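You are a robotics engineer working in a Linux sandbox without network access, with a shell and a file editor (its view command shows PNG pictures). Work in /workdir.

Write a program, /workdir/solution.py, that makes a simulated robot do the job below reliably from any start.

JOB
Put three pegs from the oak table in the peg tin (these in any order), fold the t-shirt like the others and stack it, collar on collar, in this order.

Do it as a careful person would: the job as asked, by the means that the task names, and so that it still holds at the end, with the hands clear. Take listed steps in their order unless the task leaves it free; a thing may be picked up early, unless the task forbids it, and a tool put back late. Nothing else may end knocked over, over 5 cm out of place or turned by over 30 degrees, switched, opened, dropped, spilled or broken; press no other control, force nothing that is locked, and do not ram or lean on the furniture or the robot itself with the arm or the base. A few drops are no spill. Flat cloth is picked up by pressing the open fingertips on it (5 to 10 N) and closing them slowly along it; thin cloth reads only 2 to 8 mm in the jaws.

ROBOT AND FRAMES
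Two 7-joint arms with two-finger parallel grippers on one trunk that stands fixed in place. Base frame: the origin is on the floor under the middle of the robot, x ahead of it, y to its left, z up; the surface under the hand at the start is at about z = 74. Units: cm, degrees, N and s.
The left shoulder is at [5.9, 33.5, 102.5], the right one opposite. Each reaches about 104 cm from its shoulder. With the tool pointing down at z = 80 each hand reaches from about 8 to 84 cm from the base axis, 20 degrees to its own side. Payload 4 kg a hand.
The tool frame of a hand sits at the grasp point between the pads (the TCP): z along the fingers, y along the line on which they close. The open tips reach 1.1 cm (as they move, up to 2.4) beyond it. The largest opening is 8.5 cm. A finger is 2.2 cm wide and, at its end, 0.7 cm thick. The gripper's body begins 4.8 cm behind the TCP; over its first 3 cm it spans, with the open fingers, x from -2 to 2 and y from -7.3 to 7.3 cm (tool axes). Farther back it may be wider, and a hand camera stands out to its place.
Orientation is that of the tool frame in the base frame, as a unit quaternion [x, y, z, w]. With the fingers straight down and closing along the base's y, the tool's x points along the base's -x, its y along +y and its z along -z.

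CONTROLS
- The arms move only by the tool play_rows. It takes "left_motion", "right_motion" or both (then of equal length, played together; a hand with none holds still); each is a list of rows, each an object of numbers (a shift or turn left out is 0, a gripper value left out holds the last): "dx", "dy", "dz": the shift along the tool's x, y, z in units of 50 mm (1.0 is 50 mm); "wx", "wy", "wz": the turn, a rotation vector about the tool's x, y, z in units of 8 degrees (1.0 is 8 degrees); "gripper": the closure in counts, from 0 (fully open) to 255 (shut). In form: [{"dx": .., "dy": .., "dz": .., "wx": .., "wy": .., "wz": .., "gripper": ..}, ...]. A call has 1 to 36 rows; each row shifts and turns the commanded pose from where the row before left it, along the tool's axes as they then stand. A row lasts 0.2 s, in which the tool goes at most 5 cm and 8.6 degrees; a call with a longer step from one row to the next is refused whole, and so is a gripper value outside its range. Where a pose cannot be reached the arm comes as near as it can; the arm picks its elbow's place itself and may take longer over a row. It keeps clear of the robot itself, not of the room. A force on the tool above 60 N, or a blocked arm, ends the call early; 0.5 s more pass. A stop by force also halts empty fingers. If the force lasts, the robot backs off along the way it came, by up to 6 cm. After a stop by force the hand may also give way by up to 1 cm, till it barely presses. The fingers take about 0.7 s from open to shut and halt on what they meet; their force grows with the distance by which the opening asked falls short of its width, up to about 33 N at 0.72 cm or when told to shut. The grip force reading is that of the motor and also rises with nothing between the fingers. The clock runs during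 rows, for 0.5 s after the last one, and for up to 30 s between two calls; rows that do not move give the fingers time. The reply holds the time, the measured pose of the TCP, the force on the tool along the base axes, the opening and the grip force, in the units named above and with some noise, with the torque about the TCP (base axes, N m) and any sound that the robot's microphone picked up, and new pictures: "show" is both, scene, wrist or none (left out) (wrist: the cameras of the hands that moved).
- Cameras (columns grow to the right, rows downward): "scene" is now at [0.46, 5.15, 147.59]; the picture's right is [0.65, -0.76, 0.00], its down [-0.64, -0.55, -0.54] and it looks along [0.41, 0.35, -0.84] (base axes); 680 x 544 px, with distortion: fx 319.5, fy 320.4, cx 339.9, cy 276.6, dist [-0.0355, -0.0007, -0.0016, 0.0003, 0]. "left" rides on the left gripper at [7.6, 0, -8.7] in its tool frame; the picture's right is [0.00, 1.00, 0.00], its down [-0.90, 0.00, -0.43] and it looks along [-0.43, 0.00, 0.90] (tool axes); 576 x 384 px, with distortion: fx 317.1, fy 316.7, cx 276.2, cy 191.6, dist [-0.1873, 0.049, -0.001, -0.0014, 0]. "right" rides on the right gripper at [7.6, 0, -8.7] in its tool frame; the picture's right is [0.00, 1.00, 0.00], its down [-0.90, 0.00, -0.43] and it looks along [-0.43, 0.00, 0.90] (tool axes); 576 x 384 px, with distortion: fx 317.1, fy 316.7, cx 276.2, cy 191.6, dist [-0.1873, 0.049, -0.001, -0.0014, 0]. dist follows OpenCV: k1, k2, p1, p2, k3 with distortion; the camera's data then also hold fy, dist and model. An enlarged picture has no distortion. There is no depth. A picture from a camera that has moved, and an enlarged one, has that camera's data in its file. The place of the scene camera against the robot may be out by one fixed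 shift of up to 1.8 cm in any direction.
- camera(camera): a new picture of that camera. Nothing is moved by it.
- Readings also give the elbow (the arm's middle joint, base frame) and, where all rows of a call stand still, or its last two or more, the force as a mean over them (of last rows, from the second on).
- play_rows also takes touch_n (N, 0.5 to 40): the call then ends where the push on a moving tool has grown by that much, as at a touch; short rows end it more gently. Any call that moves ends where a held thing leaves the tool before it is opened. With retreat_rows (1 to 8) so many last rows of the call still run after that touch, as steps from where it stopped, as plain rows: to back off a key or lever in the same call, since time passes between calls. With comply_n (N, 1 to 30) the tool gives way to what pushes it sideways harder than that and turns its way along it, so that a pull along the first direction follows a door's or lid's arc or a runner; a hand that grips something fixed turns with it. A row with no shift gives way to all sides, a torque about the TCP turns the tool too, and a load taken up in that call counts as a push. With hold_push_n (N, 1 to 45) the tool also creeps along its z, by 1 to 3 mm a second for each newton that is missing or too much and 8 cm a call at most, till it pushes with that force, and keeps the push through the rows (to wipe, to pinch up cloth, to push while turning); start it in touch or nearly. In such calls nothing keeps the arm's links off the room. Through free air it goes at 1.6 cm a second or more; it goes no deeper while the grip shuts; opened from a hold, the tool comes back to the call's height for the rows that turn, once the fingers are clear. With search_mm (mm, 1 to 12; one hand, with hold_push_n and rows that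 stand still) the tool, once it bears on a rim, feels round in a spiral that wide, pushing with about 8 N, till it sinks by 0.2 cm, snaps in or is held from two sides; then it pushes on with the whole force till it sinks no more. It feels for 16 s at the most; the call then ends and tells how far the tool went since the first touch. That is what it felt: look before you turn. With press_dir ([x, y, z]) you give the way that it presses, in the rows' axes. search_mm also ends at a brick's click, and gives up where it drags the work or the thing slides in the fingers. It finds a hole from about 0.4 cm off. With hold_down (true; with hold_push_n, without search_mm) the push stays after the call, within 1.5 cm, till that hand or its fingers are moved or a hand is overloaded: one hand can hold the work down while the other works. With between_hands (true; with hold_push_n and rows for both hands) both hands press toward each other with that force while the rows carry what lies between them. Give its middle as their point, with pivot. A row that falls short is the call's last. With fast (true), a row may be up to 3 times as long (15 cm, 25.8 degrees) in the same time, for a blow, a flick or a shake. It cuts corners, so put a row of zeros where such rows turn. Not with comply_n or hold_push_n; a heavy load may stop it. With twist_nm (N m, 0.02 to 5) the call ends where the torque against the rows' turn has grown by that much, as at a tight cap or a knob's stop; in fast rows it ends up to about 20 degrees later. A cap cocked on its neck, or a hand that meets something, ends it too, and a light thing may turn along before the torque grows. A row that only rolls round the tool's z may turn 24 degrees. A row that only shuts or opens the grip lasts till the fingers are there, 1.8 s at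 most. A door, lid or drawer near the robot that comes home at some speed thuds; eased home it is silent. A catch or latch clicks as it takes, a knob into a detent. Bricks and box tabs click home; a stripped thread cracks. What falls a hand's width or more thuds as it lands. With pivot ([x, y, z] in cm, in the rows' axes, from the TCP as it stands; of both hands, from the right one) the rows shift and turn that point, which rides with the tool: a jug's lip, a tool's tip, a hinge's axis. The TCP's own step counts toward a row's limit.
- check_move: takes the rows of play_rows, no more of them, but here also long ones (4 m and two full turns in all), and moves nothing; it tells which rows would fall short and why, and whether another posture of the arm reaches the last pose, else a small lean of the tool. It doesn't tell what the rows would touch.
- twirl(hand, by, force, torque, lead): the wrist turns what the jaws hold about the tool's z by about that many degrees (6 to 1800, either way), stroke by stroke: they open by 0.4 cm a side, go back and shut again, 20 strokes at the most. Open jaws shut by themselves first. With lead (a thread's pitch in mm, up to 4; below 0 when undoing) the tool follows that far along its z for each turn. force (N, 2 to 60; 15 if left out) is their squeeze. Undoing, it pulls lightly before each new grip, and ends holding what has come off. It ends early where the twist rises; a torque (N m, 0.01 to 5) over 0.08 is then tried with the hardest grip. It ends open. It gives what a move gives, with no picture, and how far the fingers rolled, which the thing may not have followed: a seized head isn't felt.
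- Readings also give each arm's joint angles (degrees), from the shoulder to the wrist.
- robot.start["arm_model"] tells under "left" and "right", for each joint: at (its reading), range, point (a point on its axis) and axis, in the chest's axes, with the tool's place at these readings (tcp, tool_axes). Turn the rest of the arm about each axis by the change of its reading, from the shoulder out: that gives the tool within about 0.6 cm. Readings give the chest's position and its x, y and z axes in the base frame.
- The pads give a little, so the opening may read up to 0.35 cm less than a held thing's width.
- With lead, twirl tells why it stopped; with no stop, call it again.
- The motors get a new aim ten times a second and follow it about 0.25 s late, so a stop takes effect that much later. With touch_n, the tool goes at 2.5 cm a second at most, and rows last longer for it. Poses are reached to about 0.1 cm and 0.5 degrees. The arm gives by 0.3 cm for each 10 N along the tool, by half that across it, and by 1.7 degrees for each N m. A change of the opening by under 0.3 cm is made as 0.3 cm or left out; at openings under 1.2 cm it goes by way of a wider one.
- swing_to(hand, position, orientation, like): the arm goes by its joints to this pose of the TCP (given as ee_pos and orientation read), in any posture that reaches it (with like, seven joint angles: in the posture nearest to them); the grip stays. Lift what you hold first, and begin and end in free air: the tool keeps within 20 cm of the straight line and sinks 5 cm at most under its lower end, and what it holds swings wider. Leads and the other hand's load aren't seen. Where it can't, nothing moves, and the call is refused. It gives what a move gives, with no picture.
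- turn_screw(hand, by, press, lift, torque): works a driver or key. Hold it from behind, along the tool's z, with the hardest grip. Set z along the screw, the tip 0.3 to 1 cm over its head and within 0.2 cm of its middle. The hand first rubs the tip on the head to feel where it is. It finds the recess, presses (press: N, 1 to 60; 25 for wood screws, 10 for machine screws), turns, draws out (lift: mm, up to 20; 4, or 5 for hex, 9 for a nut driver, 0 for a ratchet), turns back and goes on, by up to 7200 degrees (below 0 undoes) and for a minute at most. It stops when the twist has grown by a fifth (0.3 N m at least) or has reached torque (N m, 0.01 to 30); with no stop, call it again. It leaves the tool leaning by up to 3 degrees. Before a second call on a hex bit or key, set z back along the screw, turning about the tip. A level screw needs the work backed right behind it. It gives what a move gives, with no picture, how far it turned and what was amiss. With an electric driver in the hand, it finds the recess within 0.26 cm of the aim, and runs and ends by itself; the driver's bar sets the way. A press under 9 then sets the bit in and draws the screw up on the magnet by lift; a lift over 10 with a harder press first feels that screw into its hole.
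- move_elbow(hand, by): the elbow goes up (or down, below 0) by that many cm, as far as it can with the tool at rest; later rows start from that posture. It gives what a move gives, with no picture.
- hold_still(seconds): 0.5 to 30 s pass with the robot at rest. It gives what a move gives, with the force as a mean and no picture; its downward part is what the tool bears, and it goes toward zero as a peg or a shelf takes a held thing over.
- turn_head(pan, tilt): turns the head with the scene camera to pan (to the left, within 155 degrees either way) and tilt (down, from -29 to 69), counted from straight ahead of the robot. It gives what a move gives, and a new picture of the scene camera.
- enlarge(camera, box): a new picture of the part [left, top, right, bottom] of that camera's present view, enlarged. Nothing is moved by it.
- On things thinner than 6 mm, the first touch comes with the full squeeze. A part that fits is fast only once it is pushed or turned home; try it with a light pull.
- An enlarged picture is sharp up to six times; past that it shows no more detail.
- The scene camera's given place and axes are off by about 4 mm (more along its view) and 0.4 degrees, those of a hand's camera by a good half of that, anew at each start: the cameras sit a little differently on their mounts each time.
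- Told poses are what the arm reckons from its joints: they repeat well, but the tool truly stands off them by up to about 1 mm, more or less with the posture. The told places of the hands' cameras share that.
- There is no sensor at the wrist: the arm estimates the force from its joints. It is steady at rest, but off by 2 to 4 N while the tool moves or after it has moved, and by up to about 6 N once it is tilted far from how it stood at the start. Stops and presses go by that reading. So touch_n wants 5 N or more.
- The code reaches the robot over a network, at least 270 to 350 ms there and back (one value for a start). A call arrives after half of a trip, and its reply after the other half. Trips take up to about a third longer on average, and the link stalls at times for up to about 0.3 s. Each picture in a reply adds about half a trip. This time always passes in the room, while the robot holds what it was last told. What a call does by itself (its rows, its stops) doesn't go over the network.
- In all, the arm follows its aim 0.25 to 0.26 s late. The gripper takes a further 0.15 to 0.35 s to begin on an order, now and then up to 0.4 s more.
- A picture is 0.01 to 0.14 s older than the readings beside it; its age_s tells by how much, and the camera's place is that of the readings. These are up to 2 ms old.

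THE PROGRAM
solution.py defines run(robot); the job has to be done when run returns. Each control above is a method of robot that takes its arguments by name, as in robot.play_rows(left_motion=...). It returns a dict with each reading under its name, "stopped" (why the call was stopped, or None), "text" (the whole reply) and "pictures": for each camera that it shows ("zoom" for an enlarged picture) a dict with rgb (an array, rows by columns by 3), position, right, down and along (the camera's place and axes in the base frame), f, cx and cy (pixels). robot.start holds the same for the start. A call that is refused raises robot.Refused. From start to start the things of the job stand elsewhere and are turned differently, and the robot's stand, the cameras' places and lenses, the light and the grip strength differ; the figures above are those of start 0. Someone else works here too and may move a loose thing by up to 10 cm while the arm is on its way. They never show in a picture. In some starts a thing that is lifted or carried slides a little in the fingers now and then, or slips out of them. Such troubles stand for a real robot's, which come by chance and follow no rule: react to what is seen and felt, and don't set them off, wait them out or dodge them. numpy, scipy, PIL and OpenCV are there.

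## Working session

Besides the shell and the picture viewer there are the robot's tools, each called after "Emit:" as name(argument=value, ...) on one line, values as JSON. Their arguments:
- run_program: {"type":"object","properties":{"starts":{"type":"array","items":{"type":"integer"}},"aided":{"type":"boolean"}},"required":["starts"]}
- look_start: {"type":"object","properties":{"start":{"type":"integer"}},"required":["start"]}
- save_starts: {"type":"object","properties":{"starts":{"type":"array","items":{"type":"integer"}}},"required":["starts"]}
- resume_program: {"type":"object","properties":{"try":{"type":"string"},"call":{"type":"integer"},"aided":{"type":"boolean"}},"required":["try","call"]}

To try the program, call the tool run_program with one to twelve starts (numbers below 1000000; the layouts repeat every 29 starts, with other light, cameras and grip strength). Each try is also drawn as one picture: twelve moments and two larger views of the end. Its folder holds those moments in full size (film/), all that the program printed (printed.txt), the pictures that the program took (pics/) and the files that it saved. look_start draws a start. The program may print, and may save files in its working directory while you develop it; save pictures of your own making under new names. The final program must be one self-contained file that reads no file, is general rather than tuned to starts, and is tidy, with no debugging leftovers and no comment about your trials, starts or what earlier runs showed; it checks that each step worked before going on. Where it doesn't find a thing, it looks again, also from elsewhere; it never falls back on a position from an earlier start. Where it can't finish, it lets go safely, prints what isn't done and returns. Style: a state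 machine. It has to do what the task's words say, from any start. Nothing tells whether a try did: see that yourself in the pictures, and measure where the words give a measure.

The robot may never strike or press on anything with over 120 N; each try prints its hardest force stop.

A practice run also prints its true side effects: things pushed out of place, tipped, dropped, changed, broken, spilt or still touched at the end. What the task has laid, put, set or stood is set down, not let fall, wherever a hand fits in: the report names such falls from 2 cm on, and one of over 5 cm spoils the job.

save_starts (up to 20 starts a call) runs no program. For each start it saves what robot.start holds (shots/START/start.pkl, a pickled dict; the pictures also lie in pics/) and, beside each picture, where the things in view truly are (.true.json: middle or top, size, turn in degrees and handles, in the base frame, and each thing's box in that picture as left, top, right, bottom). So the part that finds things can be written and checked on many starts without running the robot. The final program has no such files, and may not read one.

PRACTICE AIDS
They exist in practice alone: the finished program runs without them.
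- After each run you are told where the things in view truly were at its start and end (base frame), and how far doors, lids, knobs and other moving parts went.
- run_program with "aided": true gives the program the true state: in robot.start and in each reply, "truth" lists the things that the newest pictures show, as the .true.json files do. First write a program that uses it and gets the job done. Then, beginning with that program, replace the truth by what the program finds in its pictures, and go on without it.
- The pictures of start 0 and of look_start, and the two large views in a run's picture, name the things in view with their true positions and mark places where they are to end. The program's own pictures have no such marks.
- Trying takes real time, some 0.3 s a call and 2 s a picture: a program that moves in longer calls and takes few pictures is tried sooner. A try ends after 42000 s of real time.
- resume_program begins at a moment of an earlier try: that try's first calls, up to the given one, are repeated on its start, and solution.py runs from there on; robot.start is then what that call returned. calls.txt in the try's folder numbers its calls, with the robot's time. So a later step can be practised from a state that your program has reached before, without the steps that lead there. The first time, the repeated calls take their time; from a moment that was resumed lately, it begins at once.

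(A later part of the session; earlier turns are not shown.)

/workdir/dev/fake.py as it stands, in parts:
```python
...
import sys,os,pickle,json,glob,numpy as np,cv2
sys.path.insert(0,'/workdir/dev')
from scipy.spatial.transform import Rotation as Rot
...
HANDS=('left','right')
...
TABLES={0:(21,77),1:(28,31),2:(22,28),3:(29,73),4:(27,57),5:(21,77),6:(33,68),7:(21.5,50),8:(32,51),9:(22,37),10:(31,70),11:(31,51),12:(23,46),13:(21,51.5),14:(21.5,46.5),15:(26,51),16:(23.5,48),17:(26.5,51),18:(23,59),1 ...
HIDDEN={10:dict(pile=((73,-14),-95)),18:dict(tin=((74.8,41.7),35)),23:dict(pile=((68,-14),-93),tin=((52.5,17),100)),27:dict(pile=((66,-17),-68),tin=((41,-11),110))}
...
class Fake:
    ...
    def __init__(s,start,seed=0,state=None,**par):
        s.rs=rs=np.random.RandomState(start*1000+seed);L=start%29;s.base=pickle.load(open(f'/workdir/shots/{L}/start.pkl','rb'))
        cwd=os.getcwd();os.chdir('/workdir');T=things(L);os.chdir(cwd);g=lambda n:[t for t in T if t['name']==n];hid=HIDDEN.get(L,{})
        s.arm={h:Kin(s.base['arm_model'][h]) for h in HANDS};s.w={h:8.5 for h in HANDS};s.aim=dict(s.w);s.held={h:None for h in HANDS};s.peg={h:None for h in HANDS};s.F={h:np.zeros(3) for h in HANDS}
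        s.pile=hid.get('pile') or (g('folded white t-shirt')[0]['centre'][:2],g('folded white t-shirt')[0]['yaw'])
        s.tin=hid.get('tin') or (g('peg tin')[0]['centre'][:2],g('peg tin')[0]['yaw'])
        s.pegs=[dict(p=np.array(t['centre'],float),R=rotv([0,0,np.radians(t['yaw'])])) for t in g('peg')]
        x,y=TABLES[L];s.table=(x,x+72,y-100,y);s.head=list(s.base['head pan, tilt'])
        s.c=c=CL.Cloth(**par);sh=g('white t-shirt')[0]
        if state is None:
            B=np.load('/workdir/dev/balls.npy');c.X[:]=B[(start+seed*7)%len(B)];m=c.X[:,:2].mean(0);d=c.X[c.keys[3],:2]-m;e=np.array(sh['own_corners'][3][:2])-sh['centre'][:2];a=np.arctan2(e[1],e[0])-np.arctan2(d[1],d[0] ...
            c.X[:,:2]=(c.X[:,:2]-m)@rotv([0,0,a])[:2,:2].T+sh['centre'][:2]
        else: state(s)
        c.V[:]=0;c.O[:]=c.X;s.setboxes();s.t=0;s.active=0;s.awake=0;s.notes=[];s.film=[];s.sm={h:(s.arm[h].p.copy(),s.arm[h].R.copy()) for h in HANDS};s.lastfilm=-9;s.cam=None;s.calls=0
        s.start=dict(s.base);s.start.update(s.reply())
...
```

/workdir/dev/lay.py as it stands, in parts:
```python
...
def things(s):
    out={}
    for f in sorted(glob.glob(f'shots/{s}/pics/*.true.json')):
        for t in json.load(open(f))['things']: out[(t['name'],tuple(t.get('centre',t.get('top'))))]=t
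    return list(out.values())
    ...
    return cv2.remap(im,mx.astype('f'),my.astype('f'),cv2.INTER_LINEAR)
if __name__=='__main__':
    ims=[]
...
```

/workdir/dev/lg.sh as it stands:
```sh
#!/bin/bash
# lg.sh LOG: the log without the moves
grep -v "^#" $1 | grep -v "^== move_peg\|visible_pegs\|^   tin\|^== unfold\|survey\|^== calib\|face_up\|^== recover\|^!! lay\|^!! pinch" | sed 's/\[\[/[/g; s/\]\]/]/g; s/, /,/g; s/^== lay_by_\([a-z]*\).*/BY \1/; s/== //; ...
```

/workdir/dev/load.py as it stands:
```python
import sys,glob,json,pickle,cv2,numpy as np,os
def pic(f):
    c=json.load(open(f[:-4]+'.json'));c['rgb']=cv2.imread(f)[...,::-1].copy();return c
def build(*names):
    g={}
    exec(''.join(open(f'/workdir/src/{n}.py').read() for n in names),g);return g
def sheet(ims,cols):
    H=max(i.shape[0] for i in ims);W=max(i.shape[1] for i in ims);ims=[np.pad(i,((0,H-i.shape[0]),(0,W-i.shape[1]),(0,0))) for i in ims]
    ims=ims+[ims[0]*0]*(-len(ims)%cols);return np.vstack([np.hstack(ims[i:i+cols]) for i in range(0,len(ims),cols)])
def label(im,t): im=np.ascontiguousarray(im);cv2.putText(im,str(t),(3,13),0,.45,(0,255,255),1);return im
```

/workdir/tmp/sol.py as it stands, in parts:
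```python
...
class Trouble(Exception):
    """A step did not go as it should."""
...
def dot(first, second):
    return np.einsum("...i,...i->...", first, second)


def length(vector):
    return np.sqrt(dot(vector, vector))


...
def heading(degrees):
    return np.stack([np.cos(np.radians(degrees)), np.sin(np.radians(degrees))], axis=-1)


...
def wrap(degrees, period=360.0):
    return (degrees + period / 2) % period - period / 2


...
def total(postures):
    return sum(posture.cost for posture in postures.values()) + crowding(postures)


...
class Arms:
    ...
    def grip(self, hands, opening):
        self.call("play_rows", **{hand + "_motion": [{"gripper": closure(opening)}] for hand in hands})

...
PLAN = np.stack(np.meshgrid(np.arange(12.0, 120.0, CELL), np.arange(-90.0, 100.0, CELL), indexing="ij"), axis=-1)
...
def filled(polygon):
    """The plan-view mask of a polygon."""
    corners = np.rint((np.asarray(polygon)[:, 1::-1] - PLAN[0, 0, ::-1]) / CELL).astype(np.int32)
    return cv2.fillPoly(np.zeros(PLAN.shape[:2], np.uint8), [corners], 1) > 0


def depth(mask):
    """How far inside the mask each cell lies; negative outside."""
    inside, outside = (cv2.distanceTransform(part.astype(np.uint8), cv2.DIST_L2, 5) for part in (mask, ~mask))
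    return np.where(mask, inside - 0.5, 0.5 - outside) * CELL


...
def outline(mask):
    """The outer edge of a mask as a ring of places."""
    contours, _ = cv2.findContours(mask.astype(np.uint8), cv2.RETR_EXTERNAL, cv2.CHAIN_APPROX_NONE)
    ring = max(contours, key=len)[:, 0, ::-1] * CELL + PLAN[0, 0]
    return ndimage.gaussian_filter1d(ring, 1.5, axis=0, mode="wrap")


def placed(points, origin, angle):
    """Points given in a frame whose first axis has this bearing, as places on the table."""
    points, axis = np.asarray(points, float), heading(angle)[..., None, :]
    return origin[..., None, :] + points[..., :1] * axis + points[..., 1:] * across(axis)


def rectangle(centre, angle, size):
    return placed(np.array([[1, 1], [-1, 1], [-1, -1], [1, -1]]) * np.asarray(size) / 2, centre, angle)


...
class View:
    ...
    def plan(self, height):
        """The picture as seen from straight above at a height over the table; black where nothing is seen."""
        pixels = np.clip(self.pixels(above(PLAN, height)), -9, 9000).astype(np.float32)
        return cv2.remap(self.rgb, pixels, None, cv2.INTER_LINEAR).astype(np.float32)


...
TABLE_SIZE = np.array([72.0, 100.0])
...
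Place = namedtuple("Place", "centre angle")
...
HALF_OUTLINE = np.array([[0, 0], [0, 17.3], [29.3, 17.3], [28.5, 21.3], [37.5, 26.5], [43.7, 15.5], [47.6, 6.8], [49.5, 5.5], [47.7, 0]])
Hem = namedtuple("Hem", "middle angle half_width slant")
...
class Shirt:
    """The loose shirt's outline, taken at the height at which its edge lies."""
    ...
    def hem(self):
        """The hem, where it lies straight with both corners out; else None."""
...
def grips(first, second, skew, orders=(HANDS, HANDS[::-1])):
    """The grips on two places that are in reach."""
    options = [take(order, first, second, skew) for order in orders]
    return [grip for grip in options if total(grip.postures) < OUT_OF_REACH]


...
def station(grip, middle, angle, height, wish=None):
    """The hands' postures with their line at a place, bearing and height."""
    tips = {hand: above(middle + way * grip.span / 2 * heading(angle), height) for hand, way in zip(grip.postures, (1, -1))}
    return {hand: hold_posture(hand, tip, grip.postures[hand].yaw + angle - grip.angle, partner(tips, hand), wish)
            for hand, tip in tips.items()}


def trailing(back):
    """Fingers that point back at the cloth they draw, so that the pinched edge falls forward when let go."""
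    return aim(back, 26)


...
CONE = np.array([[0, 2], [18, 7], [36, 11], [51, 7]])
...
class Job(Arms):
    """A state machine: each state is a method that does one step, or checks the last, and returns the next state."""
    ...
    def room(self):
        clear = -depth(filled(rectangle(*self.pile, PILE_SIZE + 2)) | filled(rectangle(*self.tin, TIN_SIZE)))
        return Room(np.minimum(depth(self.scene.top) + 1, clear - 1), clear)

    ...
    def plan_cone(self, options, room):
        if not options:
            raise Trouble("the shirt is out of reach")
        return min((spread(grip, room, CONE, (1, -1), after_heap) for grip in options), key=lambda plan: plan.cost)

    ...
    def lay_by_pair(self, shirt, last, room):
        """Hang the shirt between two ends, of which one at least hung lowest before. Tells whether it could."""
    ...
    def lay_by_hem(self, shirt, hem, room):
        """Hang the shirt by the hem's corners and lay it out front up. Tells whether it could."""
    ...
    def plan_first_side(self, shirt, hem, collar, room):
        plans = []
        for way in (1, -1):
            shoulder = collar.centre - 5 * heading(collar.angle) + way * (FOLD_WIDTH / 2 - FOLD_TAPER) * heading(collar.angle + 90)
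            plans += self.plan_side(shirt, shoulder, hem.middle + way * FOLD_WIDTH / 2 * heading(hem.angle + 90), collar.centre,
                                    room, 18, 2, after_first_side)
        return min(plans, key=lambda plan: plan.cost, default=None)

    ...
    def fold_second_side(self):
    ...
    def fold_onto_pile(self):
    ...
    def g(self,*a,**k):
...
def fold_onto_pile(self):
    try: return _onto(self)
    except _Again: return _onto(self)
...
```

```bash
cd /workdir; export OMP_NUM_THREADS=1 OPENBLAS_NUM_THREADS=1; cat > dev/mc.py <<'EOF'
"""mc.py N LAYOUTS: the planner on an ideal shirt."""
import sys,os,types,time;sys.path.insert(0,'/workdir/dev')
from load import build
from fake import TABLES,HIDDEN
from lay import things
globals().update(build('arms','view','scene','shirt','plan','job'))
def shape(mask):
    s=Shirt.__new__(Shirt);s.mask=mask;s.field=depth(mask);s.ring=outline(mask);s.centre=PLAN[mask].mean(0);s.up=True;s.face_up=lambda:s.up;return s
FULL=np.concatenate([HALF_OUTLINE,HALF_OUTLINE[::-1]*[1,-1]])
def layout(L):
    T=things(L);g=lambda n:[t for t in T if t['name']==n];hid=HIDDEN.get(L,{})
    pile=hid.get('pile') or (g('folded white t-shirt')[0]['centre'][:2],g('folded white t-shirt')[0]['yaw'])
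    tin=hid.get('tin') or (g('peg tin')[0]['centre'][:2],g('peg tin')[0]['yaw']);x,y=TABLES[L]
    return np.array([x+36,y-50.]),Place(np.array(pile[0],float),pile[1]+90.),Place(np.array(tin[0],float),tin[1]),np.array(g('white t-shirt')[0]['centre'][:2])
class Ideal(Job):
    def __init__(s,L):
        Job.__init__(s,types.SimpleNamespace(start={}));s.table,s.pile,s.tin,s.heap=layout(L);s.scene=types.SimpleNamespace(top=filled(rectangle(s.table,0.,TABLE_SIZE)));s.out=[];s.polys=[]
    def shirt(s,h): return s.cur
    def pinch(s,grip,*a): s.g=total(grip.postures)
    def lay(s,plan,taut=None):
        s.last_lay=plan;w=max(total(station(plan.grip,*st)) for st in plan.stops[:-2]);e=total(station(plan.grip,*plan.stops[-1],trailing(plan.back)))
        s.out.append((float(s.g),float(w),float(e),float(plan.cost)))
    def put(s,poly): s.polys.append(poly);s.cur=shape(filled(poly))
    def off(s): 
        r=s.room();return max(0,-r.hands[s.cur.mask].min()),max(0,-depth(s.scene.top)[s.cur.mask].min())
def trial(L,seed):
    j=Ideal(L);rs=np.random.RandomState(seed+100*L);room=j.room();notes=[]
    def stage(n,ok=True):
        if not ok: raise Trouble(n)
    try:
        a=rs.uniform(0,360);end=j.heap+12*heading(a)
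        p=j.plan_cone(grips(end,j.heap,60,[(h,) for h in HANDS]),room);j.pinch(p.grip);j.lay(p)
        j.put(placed(np.concatenate([CONE,CONE[::-1]*[1,-1]]),p.stops[-1][0],p.back));notes.append(j.off())
        stage('pair0',j.lay_by_pair(j.cur,j.last_lay,room));p=j.last_lay;h=p.grip.span/2+4
        j.put(placed([[-2,h],[-2,-h],[31,rs.uniform(-10,10)]],p.stops[-1][0],p.back));notes.append(j.off())
        stage('pair1',j.lay_by_pair(j.cur,j.last_lay,room));p=j.last_lay;k=rs.choice([-1,1]);m=p.stops[-1][0]
        if rs.rand()<.5: hem=Hem(m+k*p.grip.span/2*heading(p.back+90)+16*heading(p.back),p.back-90*k,17.3,0.)
        else: hem=Hem(m-2*heading(p.back),p.back,17.3,0.)
        j.put(placed(FULL*[.85,1],hem.middle,hem.angle));j.cur.up=rs.rand()<.5;notes.append(j.off())
        for i in range(2):
            stage('hem',j.lay_by_hem(j.cur,hem,room));p=j.last_lay;hem=Hem(p.stops[-1][0]-1.5*heading(p.back),p.back,17.3,0.)
            j.put(placed(FULL,hem.middle,hem.angle));notes.append(j.off())
            p=j.plan_first_side(j.cur,hem,Place(hem.middle+49*heading(hem.angle),hem.angle),room)
            if p: break
        stage('side1',p);j.pinch(p.grip);j.lay(p);m,an,_=p.stops[-1];d=wrap(an-p.grip.angle);c=hem.angle+d;k=np.sign(dot(heading(p.back),heading(c+90)))
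        o=m-22.7*heading(c);j.put(placed(np.array([[0,0],[0,27.5],[29,27.5],[29,31],[37.5,36.5],[44,25],[49,10],[46,0]])*[1,k],o,c));notes.append(j.off())
        j.fold_second_side();p=j.last_lay;m,an,_=p.stops[-1];c+=wrap(an-p.grip.angle);k=np.sign(dot(heading(p.back),heading(c+90)))
        j.put(placed(np.array([[0,0],[0,21],[46,20],[48.5,10],[46,0]])*[1,k],m-22.7*heading(c),c));notes.append(j.off())
        j.fold_onto_pile();p=j.last_lay;r=f"ok short {25.5-length(p.stops[3][0]-p.stops[-1][0]):.0f} turn {wrap(p.grip.angle-90-j.pile.angle):.0f}"
    except Trouble as e: r='FAIL '+str(e)
    return j,f"{L} {r} | "+' '.join('/'.join(f'{x:.0f}' for x in o) for o in j.out)+' | '+' '.join(f'{a:.0f},{b:.0f}' for a,b in notes)
if __name__=='__main__':
    for L in map(int,sys.argv[2:]):
        for seed in range(int(sys.argv[1])): print(trial(L,seed)[1],flush=True)
EOF
time python3 dev/mc.py 1 7 0 18; nohup python3 dev/mc.py 6 $(seq 0 28) > tmp/mc.txt 2>&1 &
```

```text
7 ok short 0 turn 6 | 0/0/0/0 0/0/0/1 0/0/0/1 1/0/1/3 0/0/0/2 0/0/0/1 1/0/1/2 | 0,0 0,1 0,0 3,0 0,0 0,0
0 ok short -0 turn 70 | 0/0/0/0 0/0/1/2 1/0/0/2 0/1/1/16 0/0/0/4 0/0/1/4 3/0/1/4 | 0,0 0,5 4,0 11,0 11,0 11,0
18 ok short 0 turn -40 | 0/0/0/0 0/0/0/1 0/0/0/1 0/0/1/3 0/0/0/2 0/0/0/1 1/0/1/2 | 0,0 0,0 0,0 0,0 0,0 0,0
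real	0m17.414s
user	0m15.484s
sys	0m1.911s
```

Emit:
run_program(starts=[8,12,14,15,21,25], aided=true)

```text
start 8: the program ran to its end; ended at 341 s after 143 calls; force stops 0; side effects: none; picture: runs/012_start8/film.png
truly, at the start (base frame, cm): peg middle [53.5, 33.4, 74.8], turned 27.0 degrees; dolly tin top [43.7, -23.7, 74.4], turned -90.0 degrees; peg middle [43.6, -38.3, 74.8], turned -144.0 degrees; peg middle [72.4, -13.6, 74.8], turned -149.0 degrees; white t-shirt middle [61.8, 19.8, 77.3], its own corners (two of the hem, then the upper outer ends) [[59.5, 21.9, 77.3], [60.0, 16.8, 74.1], [66.6, 24.1, 74.1], [61.1, 7.6, 74.1]], the middle of its top edge [65.6, 15.7, 74.1], 18% lying open; peg tin middle [43.7, -23.7, 76.2], turned -90.0 degrees; folded white t-shirt middle [64.0, -33.1, 77.1], turned -92.0 degrees; folded white t-shirt middle [64.9, -33.0, 75.0], turned -94.0 degrees
truly, at the end (base frame, cm): peg middle [45.4, -22.0, 75.2], turned -93.0 degrees; dolly tin top [43.5, -23.7, 74.4], turned -90.0 degrees; peg middle [41.5, -24.0, 75.2], turned -93.0 degrees; peg middle [42.6, -37.3, 74.8], turned -140.0 degrees; white t-shirt middle [61.8, 19.8, 77.3], its own corners (two of the hem, then the upper outer ends) [[59.5, 21.9, 77.3], [60.0, 16.8, 74.1], [66.6, 24.1, 74.1], [61.1, 7.6, 74.1]], the middle of its top edge [65.6, 15.7, 74.1], 18% lying open
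move_peg: the tin is not under the hand
move_peg: the tin is not under the hand
move_peg: the tin is not under the hand
move_peg: the tin is not under the hand
move_peg: the tin is not under the hand
move_peg: the tin is not under the hand
move_peg: the tin is not under the hand
Not done: only 2 of the three pegs are in the tin.
Not done: the t-shirt is not folded neatly on the pile.

start 12: the program ran to its end; ended at 488 s after 161 calls; force stops 0; side effects: none; picture: runs/012_start12/film.png
truly, at the start (base frame, cm): peg middle [59.9, -11.4, 74.8], turned 18.0 degrees; dolly tin top [36.2, -23.0, 74.4], turned -120.0 degrees; peg middle [59.7, 28.0, 74.8], turned 31.0 degrees; peg middle [40.3, -7.8, 74.8], turned 168.0 degrees; white t-shirt middle [51.4, 11.8, 77.3], its own corners (two of the hem, then the upper outer ends) [[48.2, 11.6, 77.3], [52.3, 8.5, 74.1], [51.6, 18.3, 74.1], [59.6, 2.8, 74.1]], the middle of its top edge [56.9, 11.7, 74.1], 18% lying open; peg tin middle [36.2, -23.0, 76.2], turned -120.0 degrees; folded white t-shirt middle [63.8, -31.0, 77.1], turned -64.0 degrees; folded white t-shirt middle [64.5, -30.2, 75.0], turned -67.0 degrees
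truly, at the end (base frame, cm): peg middle [37.7, -24.6, 75.2], turned -118.0 degrees; dolly tin top [36.2, -23.0, 74.4], turned -119.0 degrees; peg middle [34.8, -21.1, 75.2], turned 62.0 degrees; peg middle [36.1, -23.3, 75.2], turned 56.0 degrees; white t-shirt middle [53.5, 15.7, 74.5], its own corners (two of the hem, then the upper outer ends) [[37.2, -8.1, 75.1], [57.9, -9.2, 74.1], [52.2, 29.9, 74.1], [31.4, 29.1, 74.2]], the middle of its top edge [59.0, 37.1, 74.2], 75% lying open
Not done: the t-shirt is not folded neatly on the pile.

start 14: the program ran to its end; ended at 536 s after 176 calls; force stops 0; side effects: none; picture: runs/012_start14/film.png
truly, at the start (base frame, cm): peg middle [33.5, -3.2, 74.8], turned 160.0 degrees; dolly tin top [36.0, -39.2, 74.4], turned -110.0 degrees; peg middle [35.9, 20.6, 74.8], turned 122.0 degrees; peg middle [51.7, 31.8, 74.8], turned -62.0 degrees; white t-shirt middle [54.9, 11.5, 77.3], its own corners (two of the hem, then the upper outer ends) [[52.0, 12.7, 77.3], [54.2, 8.1, 74.1], [58.0, 17.2, 74.1], [58.2, -0.2, 74.1]], the middle of its top edge [59.8, 8.9, 74.1], 18% lying open; folded white t-shirt middle [59.2, -23.0, 77.1], turned -76.0 degrees; folded white t-shirt middle [60.2, -21.7, 75.0], turned -78.0 degrees; peg tin middle [36.0, -39.2, 76.2], turned -110.0 degrees
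truly, at the end (base frame, cm): peg middle [38.7, -40.3, 75.2], turned -110.0 degrees; dolly tin top [36.1, -39.2, 74.4], turned -109.0 degrees; peg middle [35.9, -39.7, 75.2], turned -108.0 degrees; peg middle [33.6, -37.6, 75.2], turned -108.0 degrees; white t-shirt middle [42.0, 20.3, 75.5], its own corners (two of the hem, then the upper outer ends) [[30.1, 2.7, 74.3], [44.7, 15.0, 74.2], [57.5, 44.8, 74.1], [33.5, 12.0, 74.1]], the middle of its top edge [40.0, 30.0, 74.2], 38% lying open
move_peg: the tin is not under the hand
fold_onto_pile: the strip is 22.9 to 24.9 cm wide
Not done: the t-shirt is not folded neatly on the pile.

start 15: the program ran to its end; ended at 571 s after 205 calls; force stops 0; side effects: none; picture: runs/012_start15/film.png
truly, at the start (base frame, cm): peg middle [46.4, 33.5, 74.8], turned -13.0 degrees; dolly tin top [41.3, -19.3, 74.4], turned -101.0 degrees; peg middle [41.2, -43.4, 74.8], turned -176.0 degrees; peg middle [38.7, 14.0, 74.8], turned 24.0 degrees; white t-shirt middle [61.7, 11.2, 77.3], its own corners (two of the hem, then the upper outer ends) [[59.2, 13.1, 77.3], [60.3, 8.1, 74.1], [66.0, 16.1, 74.1], [62.3, -0.9, 74.1]], the middle of its top edge [65.9, 7.6, 74.1], 18% lying open; peg tin middle [41.3, -19.3, 76.2], turned -101.0 degrees; folded white t-shirt middle [67.5, -18.4, 77.1], turned -100.0 degrees; folded white t-shirt middle [68.4, -18.8, 75.0], turned -102.0 degrees
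truly, at the end (base frame, cm): peg middle [43.0, -19.3, 75.2], turned 78.0 degrees; dolly tin top [41.1, -19.3, 74.4], turned -101.0 degrees; peg middle [39.0, -19.5, 75.2], turned -102.0 degrees; peg middle [41.2, -18.7, 75.2], turned -101.0 degrees; white t-shirt middle [38.9, 21.6, 74.7], its own corners (two of the hem, then the upper outer ends) [[27.9, 5.0, 74.9], [60.5, 0.7, 74.6], [25.4, 7.4, 72.7], [42.7, 39.1, 76.6]], the middle of its top edge [28.2, 36.0, 74.2], 53% lying open
move_peg: the tin is not under the hand
move_peg: the tin is not under the hand
move_peg: the tin is not under the hand
unfold: a pinch took too little cloth
unfold: a pinch took too little cloth
unfold: a pinch took too little cloth
Not done: the t-shirt is not folded neatly on the pile.

start 21: the program ran to its end; ended at 545 s after 171 calls; force stops 0; side effects: none; picture: runs/012_start21/film.png
truly, at the start (base frame, cm): peg middle [55.3, 39.5, 74.8], turned 41.0 degrees; dolly tin top [30.1, -36.3, 74.4], turned -88.0 degrees; peg middle [29.6, 5.1, 74.8], turned -142.0 degrees; peg middle [36.7, -8.0, 74.8], turned -55.0 degrees; white t-shirt middle [53.3, 14.6, 77.3], its own corners (two of the hem, then the upper outer ends) [[50.2, 15.2, 77.3], [53.4, 11.2, 74.1], [55.1, 20.9, 74.1], [59.1, 4.0, 74.1]], the middle of its top edge [58.7, 13.2, 74.1], 18% lying open; folded white t-shirt middle [55.9, -34.0, 77.1], turned -65.0 degrees; folded white t-shirt middle [56.7, -33.2, 75.0], turned -68.0 degrees; peg tin middle [30.1, -36.3, 76.2], turned -88.0 degrees
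truly, at the end (base frame, cm): peg middle [32.4, -37.0, 75.2], turned -87.0 degrees; dolly tin top [30.1, -36.3, 74.4], turned -87.0 degrees; peg middle [27.9, -37.1, 75.2], turned -89.0 degrees; peg middle [30.0, -37.0, 75.2], turned -89.0 degrees; white t-shirt middle [44.4, 18.4, 74.5], its own corners (two of the hem, then the upper outer ends) [[71.1, 25.4, 74.2], [61.5, -5.6, 75.1], [27.6, -3.4, 75.4], [41.5, 47.8, 74.1]], the middle of its top edge [39.6, 22.1, 74.6], 78% lying open
move_peg: a finger came down on something
Not done: the t-shirt is not folded neatly on the pile.

start 25: the program ran to its end; ended at 458 s after 160 calls; force stops 0; side effects: none; picture: runs/012_start25/film.png
truly, at the start (base frame, cm): peg middle [41.7, 31.0, 74.8], turned 70.0 degrees; dolly tin top [36.3, -33.2, 74.4], turned 102.0 degrees; peg middle [26.9, 2.6, 74.8], turned -106.0 degrees; peg middle [47.6, -10.1, 74.8], turned -16.0 degrees; white t-shirt middle [56.0, 2.7, 77.3], its own corners (two of the hem, then the upper outer ends) [[52.8, 3.1, 77.3], [56.3, -0.7, 74.1], [57.3, 9.1, 74.1], [62.5, -7.5, 74.1]], the middle of its top edge [61.4, 1.7, 74.1], 18% lying open; peg tin middle [36.3, -33.2, 76.2], turned 102.0 degrees; folded white t-shirt middle [63.4, -38.1, 77.1], turned -108.0 degrees; folded white t-shirt middle [64.4, -38.1, 75.0], turned -110.0 degrees
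truly, at the end (base frame, cm): peg middle [39.8, -33.1, 75.2], turned -78.0 degrees; dolly tin top [36.6, -33.2, 74.4], turned 102.0 degrees; peg middle [34.1, -33.9, 75.2], turned 100.0 degrees; peg middle [37.0, -33.4, 75.2], turned 102.0 degrees; white t-shirt middle [61.9, -36.7, 79.4], its own corners (two of the hem, then the upper outer ends) [[74.9, -34.6, 79.6], [74.0, -43.7, 79.3], [67.0, -37.5, 79.6], [67.0, -35.5, 79.1]], the middle of its top edge [72.1, -41.9, 79.0], 29% lying open
```

```bash
cd /workdir; for s in 8 12 14 15 21 25; do echo "--- $s $(grep -o 'real=[0-9]*' runs/012_start$s/log.txt | tail -1)"; dev/lg.sh runs/012_start$s/log.txt 14; done
```

```text
--- 8 real=1382
 correction [-0.2,0.3,-1.5] table [67.5,1.8] !! move_peg: the tin is not under the hand !! move_peg: the tin is not under the hand !! move_peg: the tin is not under the hand !! move_peg: the tin is not under the hand !! move_peg: the tin is not under the hand !! move_peg: the tin is not under the hand !! move_peg: the tin is not

--- 12 real=6826
 correction [0.1,0.6,-1.6] table [57.8,-3.2] 
TRUE [48.2,11.6,77.3],[52.3,8.5,74.1],[51.6,18.3,74.1],[59.6,2.8,74.1] [56.9,11.7,74.1] 0.18 85.3 
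TRUE [48.2,11.6,77.3],[52.3,8.5,74.1],[51.6,18.3,74.1],[59.6,2.8,74.1] [56.9,11.7,74.1] 0.18 85.3  hem -> None [1.2,11.4,-0.1],None] BY end pinch (l,[59.0,5.0],40.2,0.0,0.1) lay (cost,0.2,end,[50.5,43.0],-19.8,1.0],back,-109.8) 
TRUE [35.4,9.7,75.6],[44.4,-0.7,74.1],[40.9,-3.2,75.8],[48.7,43.2,74.7] [41.2,23.1,77.2] 0.34 78.2  hem -> None [0.5,2.5,-1.8],None] BY pair pinch (l/r,[47.4,20.5],78.8,48.9,0.1) lay (cost,0.7,end,[40.0,22.0],48.8,1.0],back,-41.2) 
TRUE [47.1,4.7,74.2],[29.3,1.9,75.7],[23.3,2.7,74.1],[55.9,38.3,74.7] [43.1,21.2,74.2] 0.44 78.1  hem -> None [1.0,2.1,-2.4],None] BY pair pinch (l/r,[54.1,20.9],82.3,39.6,0.1) lay (cost,0.6,end,[64.5,11.5],67.3,1.0],back,157.3) 
TRUE [53.1,-2.0,74.2],[40.6,0.7,74.2],[24.9,24.8,75.1],[73.0,30.7,74.5] [49.4,36.0,74.2] 0.78 77.0  hem -> None [1.3,1.6,-5.1],None] BY pair BY end pinch (r,[27.8,23.5],255.4,0.0,0.1) lay (cost,0.6,end,[29.5,4.5],255.4,1.0],back,345.4) 
TRUE [74.0,-9.8,74.2],[58.7,-9.9,74.2],[27.4,5.9,74.5],[73.5,-1.8,74.1] [49.8,8.8,74.2] 0.46 78.3  hem -> None [1.0,2.1,-3.1],None] BY pair pinch (l/r,[52.0,-1.6],164.0,50.3,0.1) lay (cost,0.9,end,[64.5,18.5],89.0,1.0],back,179.0) 
TRUE [64.5,-8.1,74.7],[47.7,10.5,75.2],[61.0,46.3,74.4],[35.0,5.8,74.1] [44.5,32.5,74.2] 0.6 77.8  hem -> None [0.8,1.4,-0.1],None] BY pair pinch (l/r,[50.5,25.2],54.9,49.2,0.0) lay (cost,0.6,end,[64.5,15.0],69.9,1.0],back,159.9) 
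TRUE [27.8,10.0,75.2],[40.0,41.5,75.0],[70.4,39.4,75.1],[55.6,-6.9,74.8] [59.1,21.0,74.6] 0.7 76.7  hem -> [45.0,5.0],74.0,17.9,-4.4] [0.3,0.7,-0.9],None] BY hem pinch (r/l,[45.5,6.1],160.5,30.8,0.7) lay (cost,3.5,end,[29.5,8.0],280.5,1.0],back,370.5) 
TRUE [32.8,-9.5,75.5],[62.4,-3.9,74.2],[66.1,32.2,75.2],[34.4,21.6,75.4] [43.5,20.8,74.2] 0.71 77.2  hem -> [28.2,7.4],8.0,18.4,5.0] [0.1,0.8,-0.8],None]  collar -> None [0.1,0.8,-0.8],[1.3,34.5] BY hem pinch (l/r,[30.6,8.0],97.6,32.3,0.6) lay (cost,3.1,end,[33.0,11.5],97.6,1.0],back,7.6) 
TRUE [30.9,-5.5,74.4],[63.0,-4.8,74.2],[73.7,30.9,74.8],[36.1,25.9,76.0] [50.5,28.8,74.2] 0.76 77.8  hem -> None [0.3,1.2,-1.9],None] BY pair pinch (l/r,[67.0,13.5],72.6,37.5,0.2) lay (cost,0.8,end,[64.5,8.0],57.6,1.0],back,147.6) 
TRUE [24.7,1.0,74.2],[55.6,-9.5,74.2],[77.8,23.6,74.5],[28.1,30.5,74.1] [54.5,37.2,74.2] 0.89 77.2  hem -> [40.7,-4.9],69.7,17.0,-1.8] [0.1,1.3,-1.2],None]  collar -> [54.6,38.6],82.0] [0.1,1.3,-1.2],[0.3,45.7] pinch (l/r,[56.9,12.8],72.7,41.2,0.1) lay (cost,4.1,end,[65.2,12.4],84.7,1.0],back,174.7) 

--- 14 real=6578
 correction [1.7,0.9,-1.4] table [57.2,-3.2] !! move_peg: the tin is not under the hand 
TRUE [52.0,12.7,77.3],[54.2,8.1,74.1],[58.0,17.2,74.1],[58.2,-0.2,74.1] [59.8,8.9,74.1] 0.18 85.3 
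TRUE [52.0,12.7,77.3],[54.2,8.1,74.1],[58.0,17.2,74.1],[58.2,-0.2,74.1] [59.8,8.9,74.1] 0.18 85.3  hem -> None [1.2,11.3,-0.1],None] BY end pinch (l,[58.2,2.0],11.4,0.0,0.0) lay (cost,0.1,end,[50.5,43.0],-18.6,1.0],back,-108.6) 
TRUE [38.9,9.1,76.7],[30.8,1.6,75.0],[39.4,-1.6,75.5],[48.8,43.6,76.2] [51.7,20.3,75.4] 0.35 78.9  hem -> None [1.3,2.9,-3.4],None] BY pair pinch (l/r,[46.4,21.5],74.4,47.6,0.1) lay (cost,0.8,end,[36.5,22.0],59.4,1.0],back,-30.6) 
TRUE [74.5,18.0,74.2],[56.0,-10.0,75.1],[22.8,-0.1,75.3],[47.4,42.0,74.1] [30.6,26.6,74.2] 0.85 77.3  hem -> [65.6,3.7],147.1,17.3,0.2] [0.1,0.3,-0.4],None] BY hem pinch (r/l,[63.9,4.9],-122.3,30.4,0.3) lay (cost,2.6,end,[29.5,8.0],-77.3,1.0],back,12.7) 
TRUE [23.1,22.4,76.1],[31.8,-7.6,75.3],[68.8,-8.2,74.8],[55.8,39.8,75.1] [71.0,19.5,74.2] 0.93 76.5  hem -> None [1.3,1.5,-5.0],None] pinch (l/r,[67.6,16.4],102.3,22.3,0.6) lay (cost,2.8,end,[71.5,15.0],102.3,1.0],back,192.3) 
TRUE [27.4,20.2,75.6],[34.5,-8.8,75.4],[68.7,-7.6,74.1],[56.5,28.2,75.9] [74.6,17.8,74.2] 0.88 77.9  hem -> None [0.1,1.3,-0.9],None] BY pair pinch (l/r,[49.1,23.4],17.3,45.1,0.1) lay (cost,0.8,end,[33.0,22.0],77.3,1.0],back,-12.7) 
TRUE [25.6,1.0,74.2],[55.8,-5.4,75.2],[73.2,28.0,74.8],[41.0,37.6,74.8] [48.8,42.7,74.2] 0.83 76.9  hem -> None [1.0,1.5,-4.3],None] BY pair pinch (l/r,[63.1,12.0],62.0,38.6,0.1) lay (cost,0.8,end,[64.5,18.5],77.0,1.0],back,167.0) 
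TRUE [30.5,-0.6,74.2],[64.4,2.0,75.2],[71.1,39.6,74.6],[35.2,30.9,74.5] [45.0,43.1,74.2] 0.85 77.6  hem -> [48.1,-0.3],94.6,17.3,-5.1] [0.2,1.0,-1.2],None]  collar -> [44.5,45.1],98.7] [0.2,1.0,-1.2],[0.5,45.5] pinch (l/r,[37.0,19.8],92.6,38.2,0.3) lay (cost,4.8,end,[29.1,17.3],80.6,1.0],back,-9.4) fold_second_side 
TRUE [30.8,-5.3,74.2],[50.7,-5.8,75.1],[65.9,30.0,74.6],[45.9,32.7,74.3] [40.4,40.7,74.2] 0.69 77.6 pinch (l/r,[49.7,15.4],79.8,39.5,0.1) lay (cost,3.2,end,[56.1,14.2],85.8,1.0],back,175.8) fold_onto_pile 
TRUE [37.5,-7.4,74.2],[51.6,-6.5,74.2],[46.4,32.5,74.6],[47.5,31.5,74.2] [46.0,39.1,74.2] 0.61 76.6 !! fold_onto_pile: the strip is 22.9 to 24.9 cm wide 
TRUE [37.5,-7.4,74.2],[51.6,-6.5,74.2],[46.4,32.5,74.6],[47.5,31.5,74.2] [46.0,39.1,74.2] 0.61 76.6  hem -> None [0.3,2.2,-1.7],None] BY pair pinch (l/r,[35.5,15.4],87.2,45.3,0.2) lay (cost,0.8,end,[33.0,22.0],72.2,1.0],back,-17.8) 
TRUE [28.8,-0.5,74.2],[49.7,-5.5,74.2],[71.2,26.8,74.5],[47.9,35.4,74.2] [47.9,43.0,74.2] 0.77 76.8  hem -> None [1.0,1.4,-2.9],None] BY end pinch (l,[69.5,25.8],104.0,0.0,0.1) lay (cost,0.2,end,[57.5,43.0],149.0,1.0],back,239.0) 

--- 15 real=6726
 correction [1.2,0.1,-1.3] table [62.2,1.2] !! move_peg: the tin is not under the hand !! move_peg: the tin is not under the hand !! move_peg: the tin is not under the hand 
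TRUE [59.2,13.1,77.3],[60.3,8.1,74.1],[66.0,16.1,74.1],[62.3,-0.9,74.1] [65.9,7.6,74.1] 0.18 85.3 
TRUE [59.2,13.1,77.3],[60.3,8.1,74.1],[66.0,16.1,74.1],[62.3,-0.9,74.1] [65.9,7.6,74.1] 0.18 85.3  hem -> None [1.0,11.4,-1.6],None] BY end pinch (l,[62.8,1.2],-0.9,0.0,0.0) lay (cost,0.1,end,[50.5,50.0],-15.9,1.0],back,-105.9) 
TRUE [41.3,22.0,74.6],[30.3,7.7,74.2],[31.9,10.0,74.1],[49.8,50.2,75.8] [51.5,26.7,74.8] 0.41 77.4  hem -> None [1.0,2.2,-3.0],None] BY pair pinch (l/r,[40.9,29.6],63.9,47.7,0.0) lay (cost,0.9,end,[47.0,36.0],33.9,1.0],back,-56.1) 
TRUE [49.6,22.3,74.2],[24.9,21.2,75.6],[29.2,20.8,75.4],[68.8,50.8,76.0] [56.4,27.1,74.2] 0.33 78.1  hem -> None [1.7,3.6,-5.1],None] BY pair pinch (l/r,[60.5,35.6],58.3,35.4,0.1) lay (cost,0.8,end,[33.0,25.5],73.3,1.0],back,-16.7) 
TRUE [29.6,7.1,75.3],[44.2,-0.1,74.2],[69.4,16.6,74.1],[35.8,45.6,76.4] [59.0,38.6,74.2] 0.82 77.6  hem -> None [1.0,1.7,-4.9],None] BY pair BY end pinch (l,[37.8,41.5],207.1,0.0,0.0) lay (cost,0.2,end,[40.0,50.0],177.1,1.0],back,267.1) 
TRUE [33.7,22.4,74.1],[28.2,6.8,67.6],[34.8,11.0,74.1],[40.5,53.0,74.6] [46.5,36.0,74.2] 0.42 77.7  hem -> None [0.4,2.5,-2.6],None] BY pair pinch (l/r,[32.9,29.4],69.6,49.1,0.1) !! unfold: a pinch took too little cloth 
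TRUE [33.7,22.4,74.1],[28.7,7.5,65.5],[34.4,11.0,74.1],[40.3,53.5,74.8] [46.4,35.9,74.2] 0.41 77.7  hem -> None [0.1,2.4,0.1],None] BY pair pinch (l/r,[32.6,30.1],70.0,45.8,0.1) !! unfold: a pinch took too little cloth 
TRUE [33.3,22.6,74.1],[28.9,7.9,62.4],[33.8,11.1,74.1],[40.6,53.9,74.4] [46.1,35.8,74.2] 0.4 77.7  hem -> None [1.2,2.2,-1.9],None] BY pair pinch (l/r,[32.8,29.5],68.9,41.5,0.1)  PINCH (4,7,4,1) [0.62,0.0] !! unfold: a pinch took too little cloth 
TRUE [32.5,22.9,74.1],[29.2,9.7,60.0],[33.1,11.2,74.1],[41.1,53.7,74.4] [45.8,35.3,74.2] 0.39 77.7  hem -> None [1.2,2.2,-3.3],None] BY end pinch (l,[39.8,45.2],167.8,0.0,0.0)  PINCH (4,7,4,1) [0.47] lay (cost,0.1,end,[57.5,46.5],152.8,1.0],back,242.8) 
TRUE [44.9,22.6,74.7],[25.3,16.2,70.9],[46.8,18.7,74.1],[55.0,40.4,74.4] [54.8,36.5,74.2] 0.42 78.2  hem -> None [0.9,1.4,-3.5],None] BY pair pinch (l/r,[43.5,31.1],40.7,48.9,0.1) lay (cost,0.9,end,[43.5,32.5],40.7,1.0],back,-49.3) 
TRUE [52.1,10.9,74.2],[25.2,20.6,69.7],[54.9,12.2,75.0],[68.2,40.7,76.2] [65.6,37.8,75.0] 0.5 77.5  hem -> None [0.9,2.1,-1.5],None] BY pair pinch (l/r,[58.6,31.0],75.2,40.2,0.1) lay (cost,0.7,end,[33.0,25.5],75.2,1.0],back,-14.8) 

--- 21 real=7336
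 correction [1.3,-0.4,-1.5] table [57.2,-3.0] !! move_peg: a finger came down on something 
TRUE [50.2,15.2,77.3],[53.4,11.2,74.1],[55.1,20.9,74.1],[59.1,4.0,74.1] [58.7,13.2,74.1] 0.18 85.3 
TRUE [50.2,15.2,77.3],[53.4,11.2,74.1],[55.1,20.9,74.1],[59.1,4.0,74.1] [58.7,13.2,74.1] 0.18 85.3  hem -> None [0.9,11.3,-0.1],None] BY end pinch (l,[58.8,6.5],23.9,0.0,0.0) lay (cost,0.1,end,[50.5,43.0],-21.1,1.0],back,-111.1) 
TRUE [39.3,8.6,76.5],[34.4,-2.6,74.2],[44.7,-1.9,75.3],[48.6,42.8,75.6] [43.0,22.9,78.8] 0.32 79.6  hem -> None [1.6,3.4,-0.6],None] BY pair pinch (l/r,[43.5,21.4],68.3,50.0,0.0) lay (cost,0.6,end,[40.0,15.0],53.3,1.0],back,-36.7) 
TRUE [51.6,0.6,74.3],[23.5,-6.4,75.1],[59.1,-9.7,74.1],[53.4,36.3,75.1] [64.8,18.4,74.2] 0.58 78.5  hem -> None [1.1,1.8,-0.6],None] BY pair pinch (l/r,[57.4,13.9],91.7,47.3,0.2) lay (cost,0.7,end,[33.0,22.0],76.7,1.0],back,-13.3) 
TRUE [71.1,27.9,75.2],[61.6,-4.6,75.1],[28.0,-2.8,74.7],[40.3,48.5,72.9] [39.8,22.9,74.6] 0.77 76.8  hem -> [44.8,1.3],71.9,17.9,3.4] [0.3,0.5,-0.4],None] BY hem pinch (r/l,[45.4,2.5],165.2,31.3,0.3) lay (cost,2.9,end,[33.0,1.0],270.2,1.0],back,360.2) 
TRUE [63.1,19.2,74.2],[33.6,18.6,75.0],[41.9,-12.8,75.8],[73.0,-17.2,74.7] [47.7,-9.2,74.2] 0.71 77.2  hem -> [32.2,0.7],2.2,18.7,-3.4] [0.1,0.9,-0.8],None]  collar -> None [0.1,0.9,-0.8],[1.0,34.0] BY hem pinch (l/r,[34.5,0.6],91.7,33.3,0.2) lay (cost,2.2,end,[33.0,-2.5],121.7,1.0],back,31.7) 
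TRUE [46.2,28.6,74.2],[21.7,11.8,76.0],[45.2,-10.8,75.7],[75.6,3.8,75.5] [55.1,-13.7,74.2] 0.76 77.8  hem -> None [0.1,1.5,-0.6],None] BY pair pinch (l/r,[60.4,14.6],140.8,39.2,0.6) lay (cost,1.5,end,[68.0,18.5],80.8,1.0],back,170.8) 
TRUE [73.5,37.6,74.2],[41.7,48.9,71.9],[29.6,20.9,74.1],[67.0,-1.5,74.3] [39.8,2.7,74.2] 0.9 77.3  hem -> [58.1,43.7],250.5,17.2,-1.0] [0.1,1.0,-1.6],None]  collar -> [39.9,1.1],241.3] [0.1,1.0,-1.6],[0.4,46.2] BY hem BY pair pinch (l/r,[36.0,29.6],68.0,38.8,0.1) lay (cost,0.6,end,[64.5,11.5],68.0,1.0],back,158.0) 
TRUE [44.5,42.0,74.2],[68.6,33.5,75.4],[49.7,-0.8,74.9],[22.7,10.3,74.1] [44.6,-7.4,74.2] 0.83 76.8  hem -> None [0.1,1.5,-0.4],None] BY end pinch (l,[25.5,11.5],-81.3,0.0,0.1) lay (cost,0.2,end,[61.0,39.5],-36.3,1.0],back,-126.3) 
TRUE [42.7,9.3,76.7],[33.3,9.2,74.2],[39.9,-1.4,74.4],[60.3,37.8,74.7] [46.7,21.5,76.9] 0.39 78.9  hem -> None [1.2,2.4,-2.4],None] BY pair pinch (l/r,[47.5,23.1],44.3,48.0,0.0) lay (cost,0.6,end,[43.5,25.5],29.3,1.0],back,-60.7)  [right hand out of reach,approached as far as the arm can: row 18 (row 18: joint 1 at its end (1 is
TRUE [42.3,6.8,74.2],[24.0,12.3,74.5],[51.8,-7.7,74.4],[58.1,40.8,74.8] [66.5,16.7,74.2] 0.64 76.7  hem -> None [1.2,1.5,-0.7],None] BY pair pinch (l/r,[57.0,16.1],74.9,48.3,0.1) lay (cost,0.6,end,[33.0,22.0],74.9,1.0],back,-15.1) 

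--- 25 real=6725
 correction [0.6,-1.1,-2.1] table [57.5,-8.8] 
TRUE [52.8,3.1,77.3],[56.3,-0.7,74.1],[57.3,9.1,74.1],[62.5,-7.5,74.1] [61.4,1.7,74.1] 0.18 85.3 
TRUE [52.8,3.1,77.3],[56.3,-0.7,74.1],[57.3,9.1,74.1],[62.5,-7.5,74.1] [61.4,1.7,74.1] 0.18 85.3  hem -> None [0.7,11.4,-0.1],None] BY end pinch (l,[62.2,-5.0],29.8,0.0,0.1) lay (cost,0.3,end,[57.5,39.5],-30.2,1.0],back,-120.2) 
TRUE [46.0,11.9,74.6],[32.5,-1.0,75.2],[30.8,4.3,74.1],[56.3,39.3,76.1] [53.5,16.1,74.2] 0.36 79.4  hem -> None [1.7,2.5,-5.3],None] BY pair pinch (l/r,[45.5,20.1],58.0,47.4,0.0) lay (cost,0.5,end,[68.0,8.0],88.0,1.0],back,178.0) 
TRUE [49.4,8.9,74.2],[70.6,-14.8,74.7],[37.0,0.1,75.0],[68.8,34.3,76.5] [48.0,26.1,74.5] 0.57 77.7  hem -> None [0.9,1.3,-0.6],None] BY pair pinch (l/r,[54.5,16.5],45.9,47.8,0.0) lay (cost,0.6,end,[64.5,8.0],60.9,1.0],back,150.9) 
TRUE [52.4,39.5,74.2],[32.2,13.0,74.7],[52.1,-13.1,75.3],[80.5,30.1,74.8] [58.6,14.7,74.8] 0.65 77.5  hem -> [42.4,26.5],322.5,17.1,2.4] [0.1,0.5,-0.6],None]  collar -> None [0.1,0.5,-0.6],[1.0,34.5] BY hem pinch (l/r,[44.2,25.5],52.5,29.6,0.0) lay (cost,2.2,end,[29.5,8.0],67.5,1.0],back,-22.5) 
TRUE [34.8,23.2,74.2],[20.7,-6.4,74.3],[54.4,-23.3,74.1],[66.0,14.1,74.1] [69.8,-9.2,74.2] 0.87 77.1  hem -> [28.5,8.0],338.8,17.1,0.3] [0.2,0.7,-0.9],None]  collar -> [71.6,-9.1],339.2] [0.2,0.7,-0.9],[0.3,46.4] pinch (r/l,[52.0,9.0],-23.2,40.3,0.3) lay (cost,2.7,end,[52.8,10.9],-23.2,1.0],back,-113.2) fold_second_side 
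TRUE [29.8,16.7,74.3],[22.1,-3.6,75.0],[54.5,-23.1,74.2],[62.1,0.2,74.1] [71.6,-6.2,74.2] 0.73 77.0 pinch (r/l,[45.8,-4.9],-21.1,40.9,0.1) lay (cost,1.4,end,[45.6,-5.4],-21.1,1.0],back,68.9) fold_onto_pile 
TRUE [29.4,15.3,74.2],[25.6,7.7,74.2],[60.8,-4.3,74.1],[62.0,0.0,74.1] [70.1,-8.4,74.2] 0.54 77.2 lab (l/r,[49.5,1.8],68.8,13.2,1.1)  PINCH (8,10,8,0) [0.76,0.68]  PINCH (4,7,4,0) [0.6,0.4] 
TRUE [30.5,15.7,74.2],[25.2,7.6,74.2],[57.9,-3.7,74.1],[59.2,0.6,74.1] [66.8,-8.4,74.2] 0.5 77.1  PINCH (6,7,6,0) [0.76,0.65] fold_onto_pile 
TRUE [29.8,16.3,74.2],[24.7,8.4,74.2],[57.4,-3.8,74.1],[58.6,0.6,74.1] [66.5,-8.3,74.2] 0.51 77.2 lab (l/r,[47.7,2.0],66.4,13.4,1.2)  PINCH (8,10,8,0) [0.79,0.72] lay (cost,3.0,end,[54.4,-34.7],74.5,5.5],back,-15.5) 
TRUE [80.5,-38.1,81.5],[77.5,-44.4,80.6],[80.1,-41.2,90.6],[80.0,-38.6,90.0] [82.5,-44.7,84.7] 0.12 105.7 check_stack 
TRUE [74.9,-34.6,79.6],[74.0,-43.7,79.3],[67.0,-37.5,79.6],[67.0,-35.5,79.1] [72.1,-41.9,79.0] 0.29 81.7 
```

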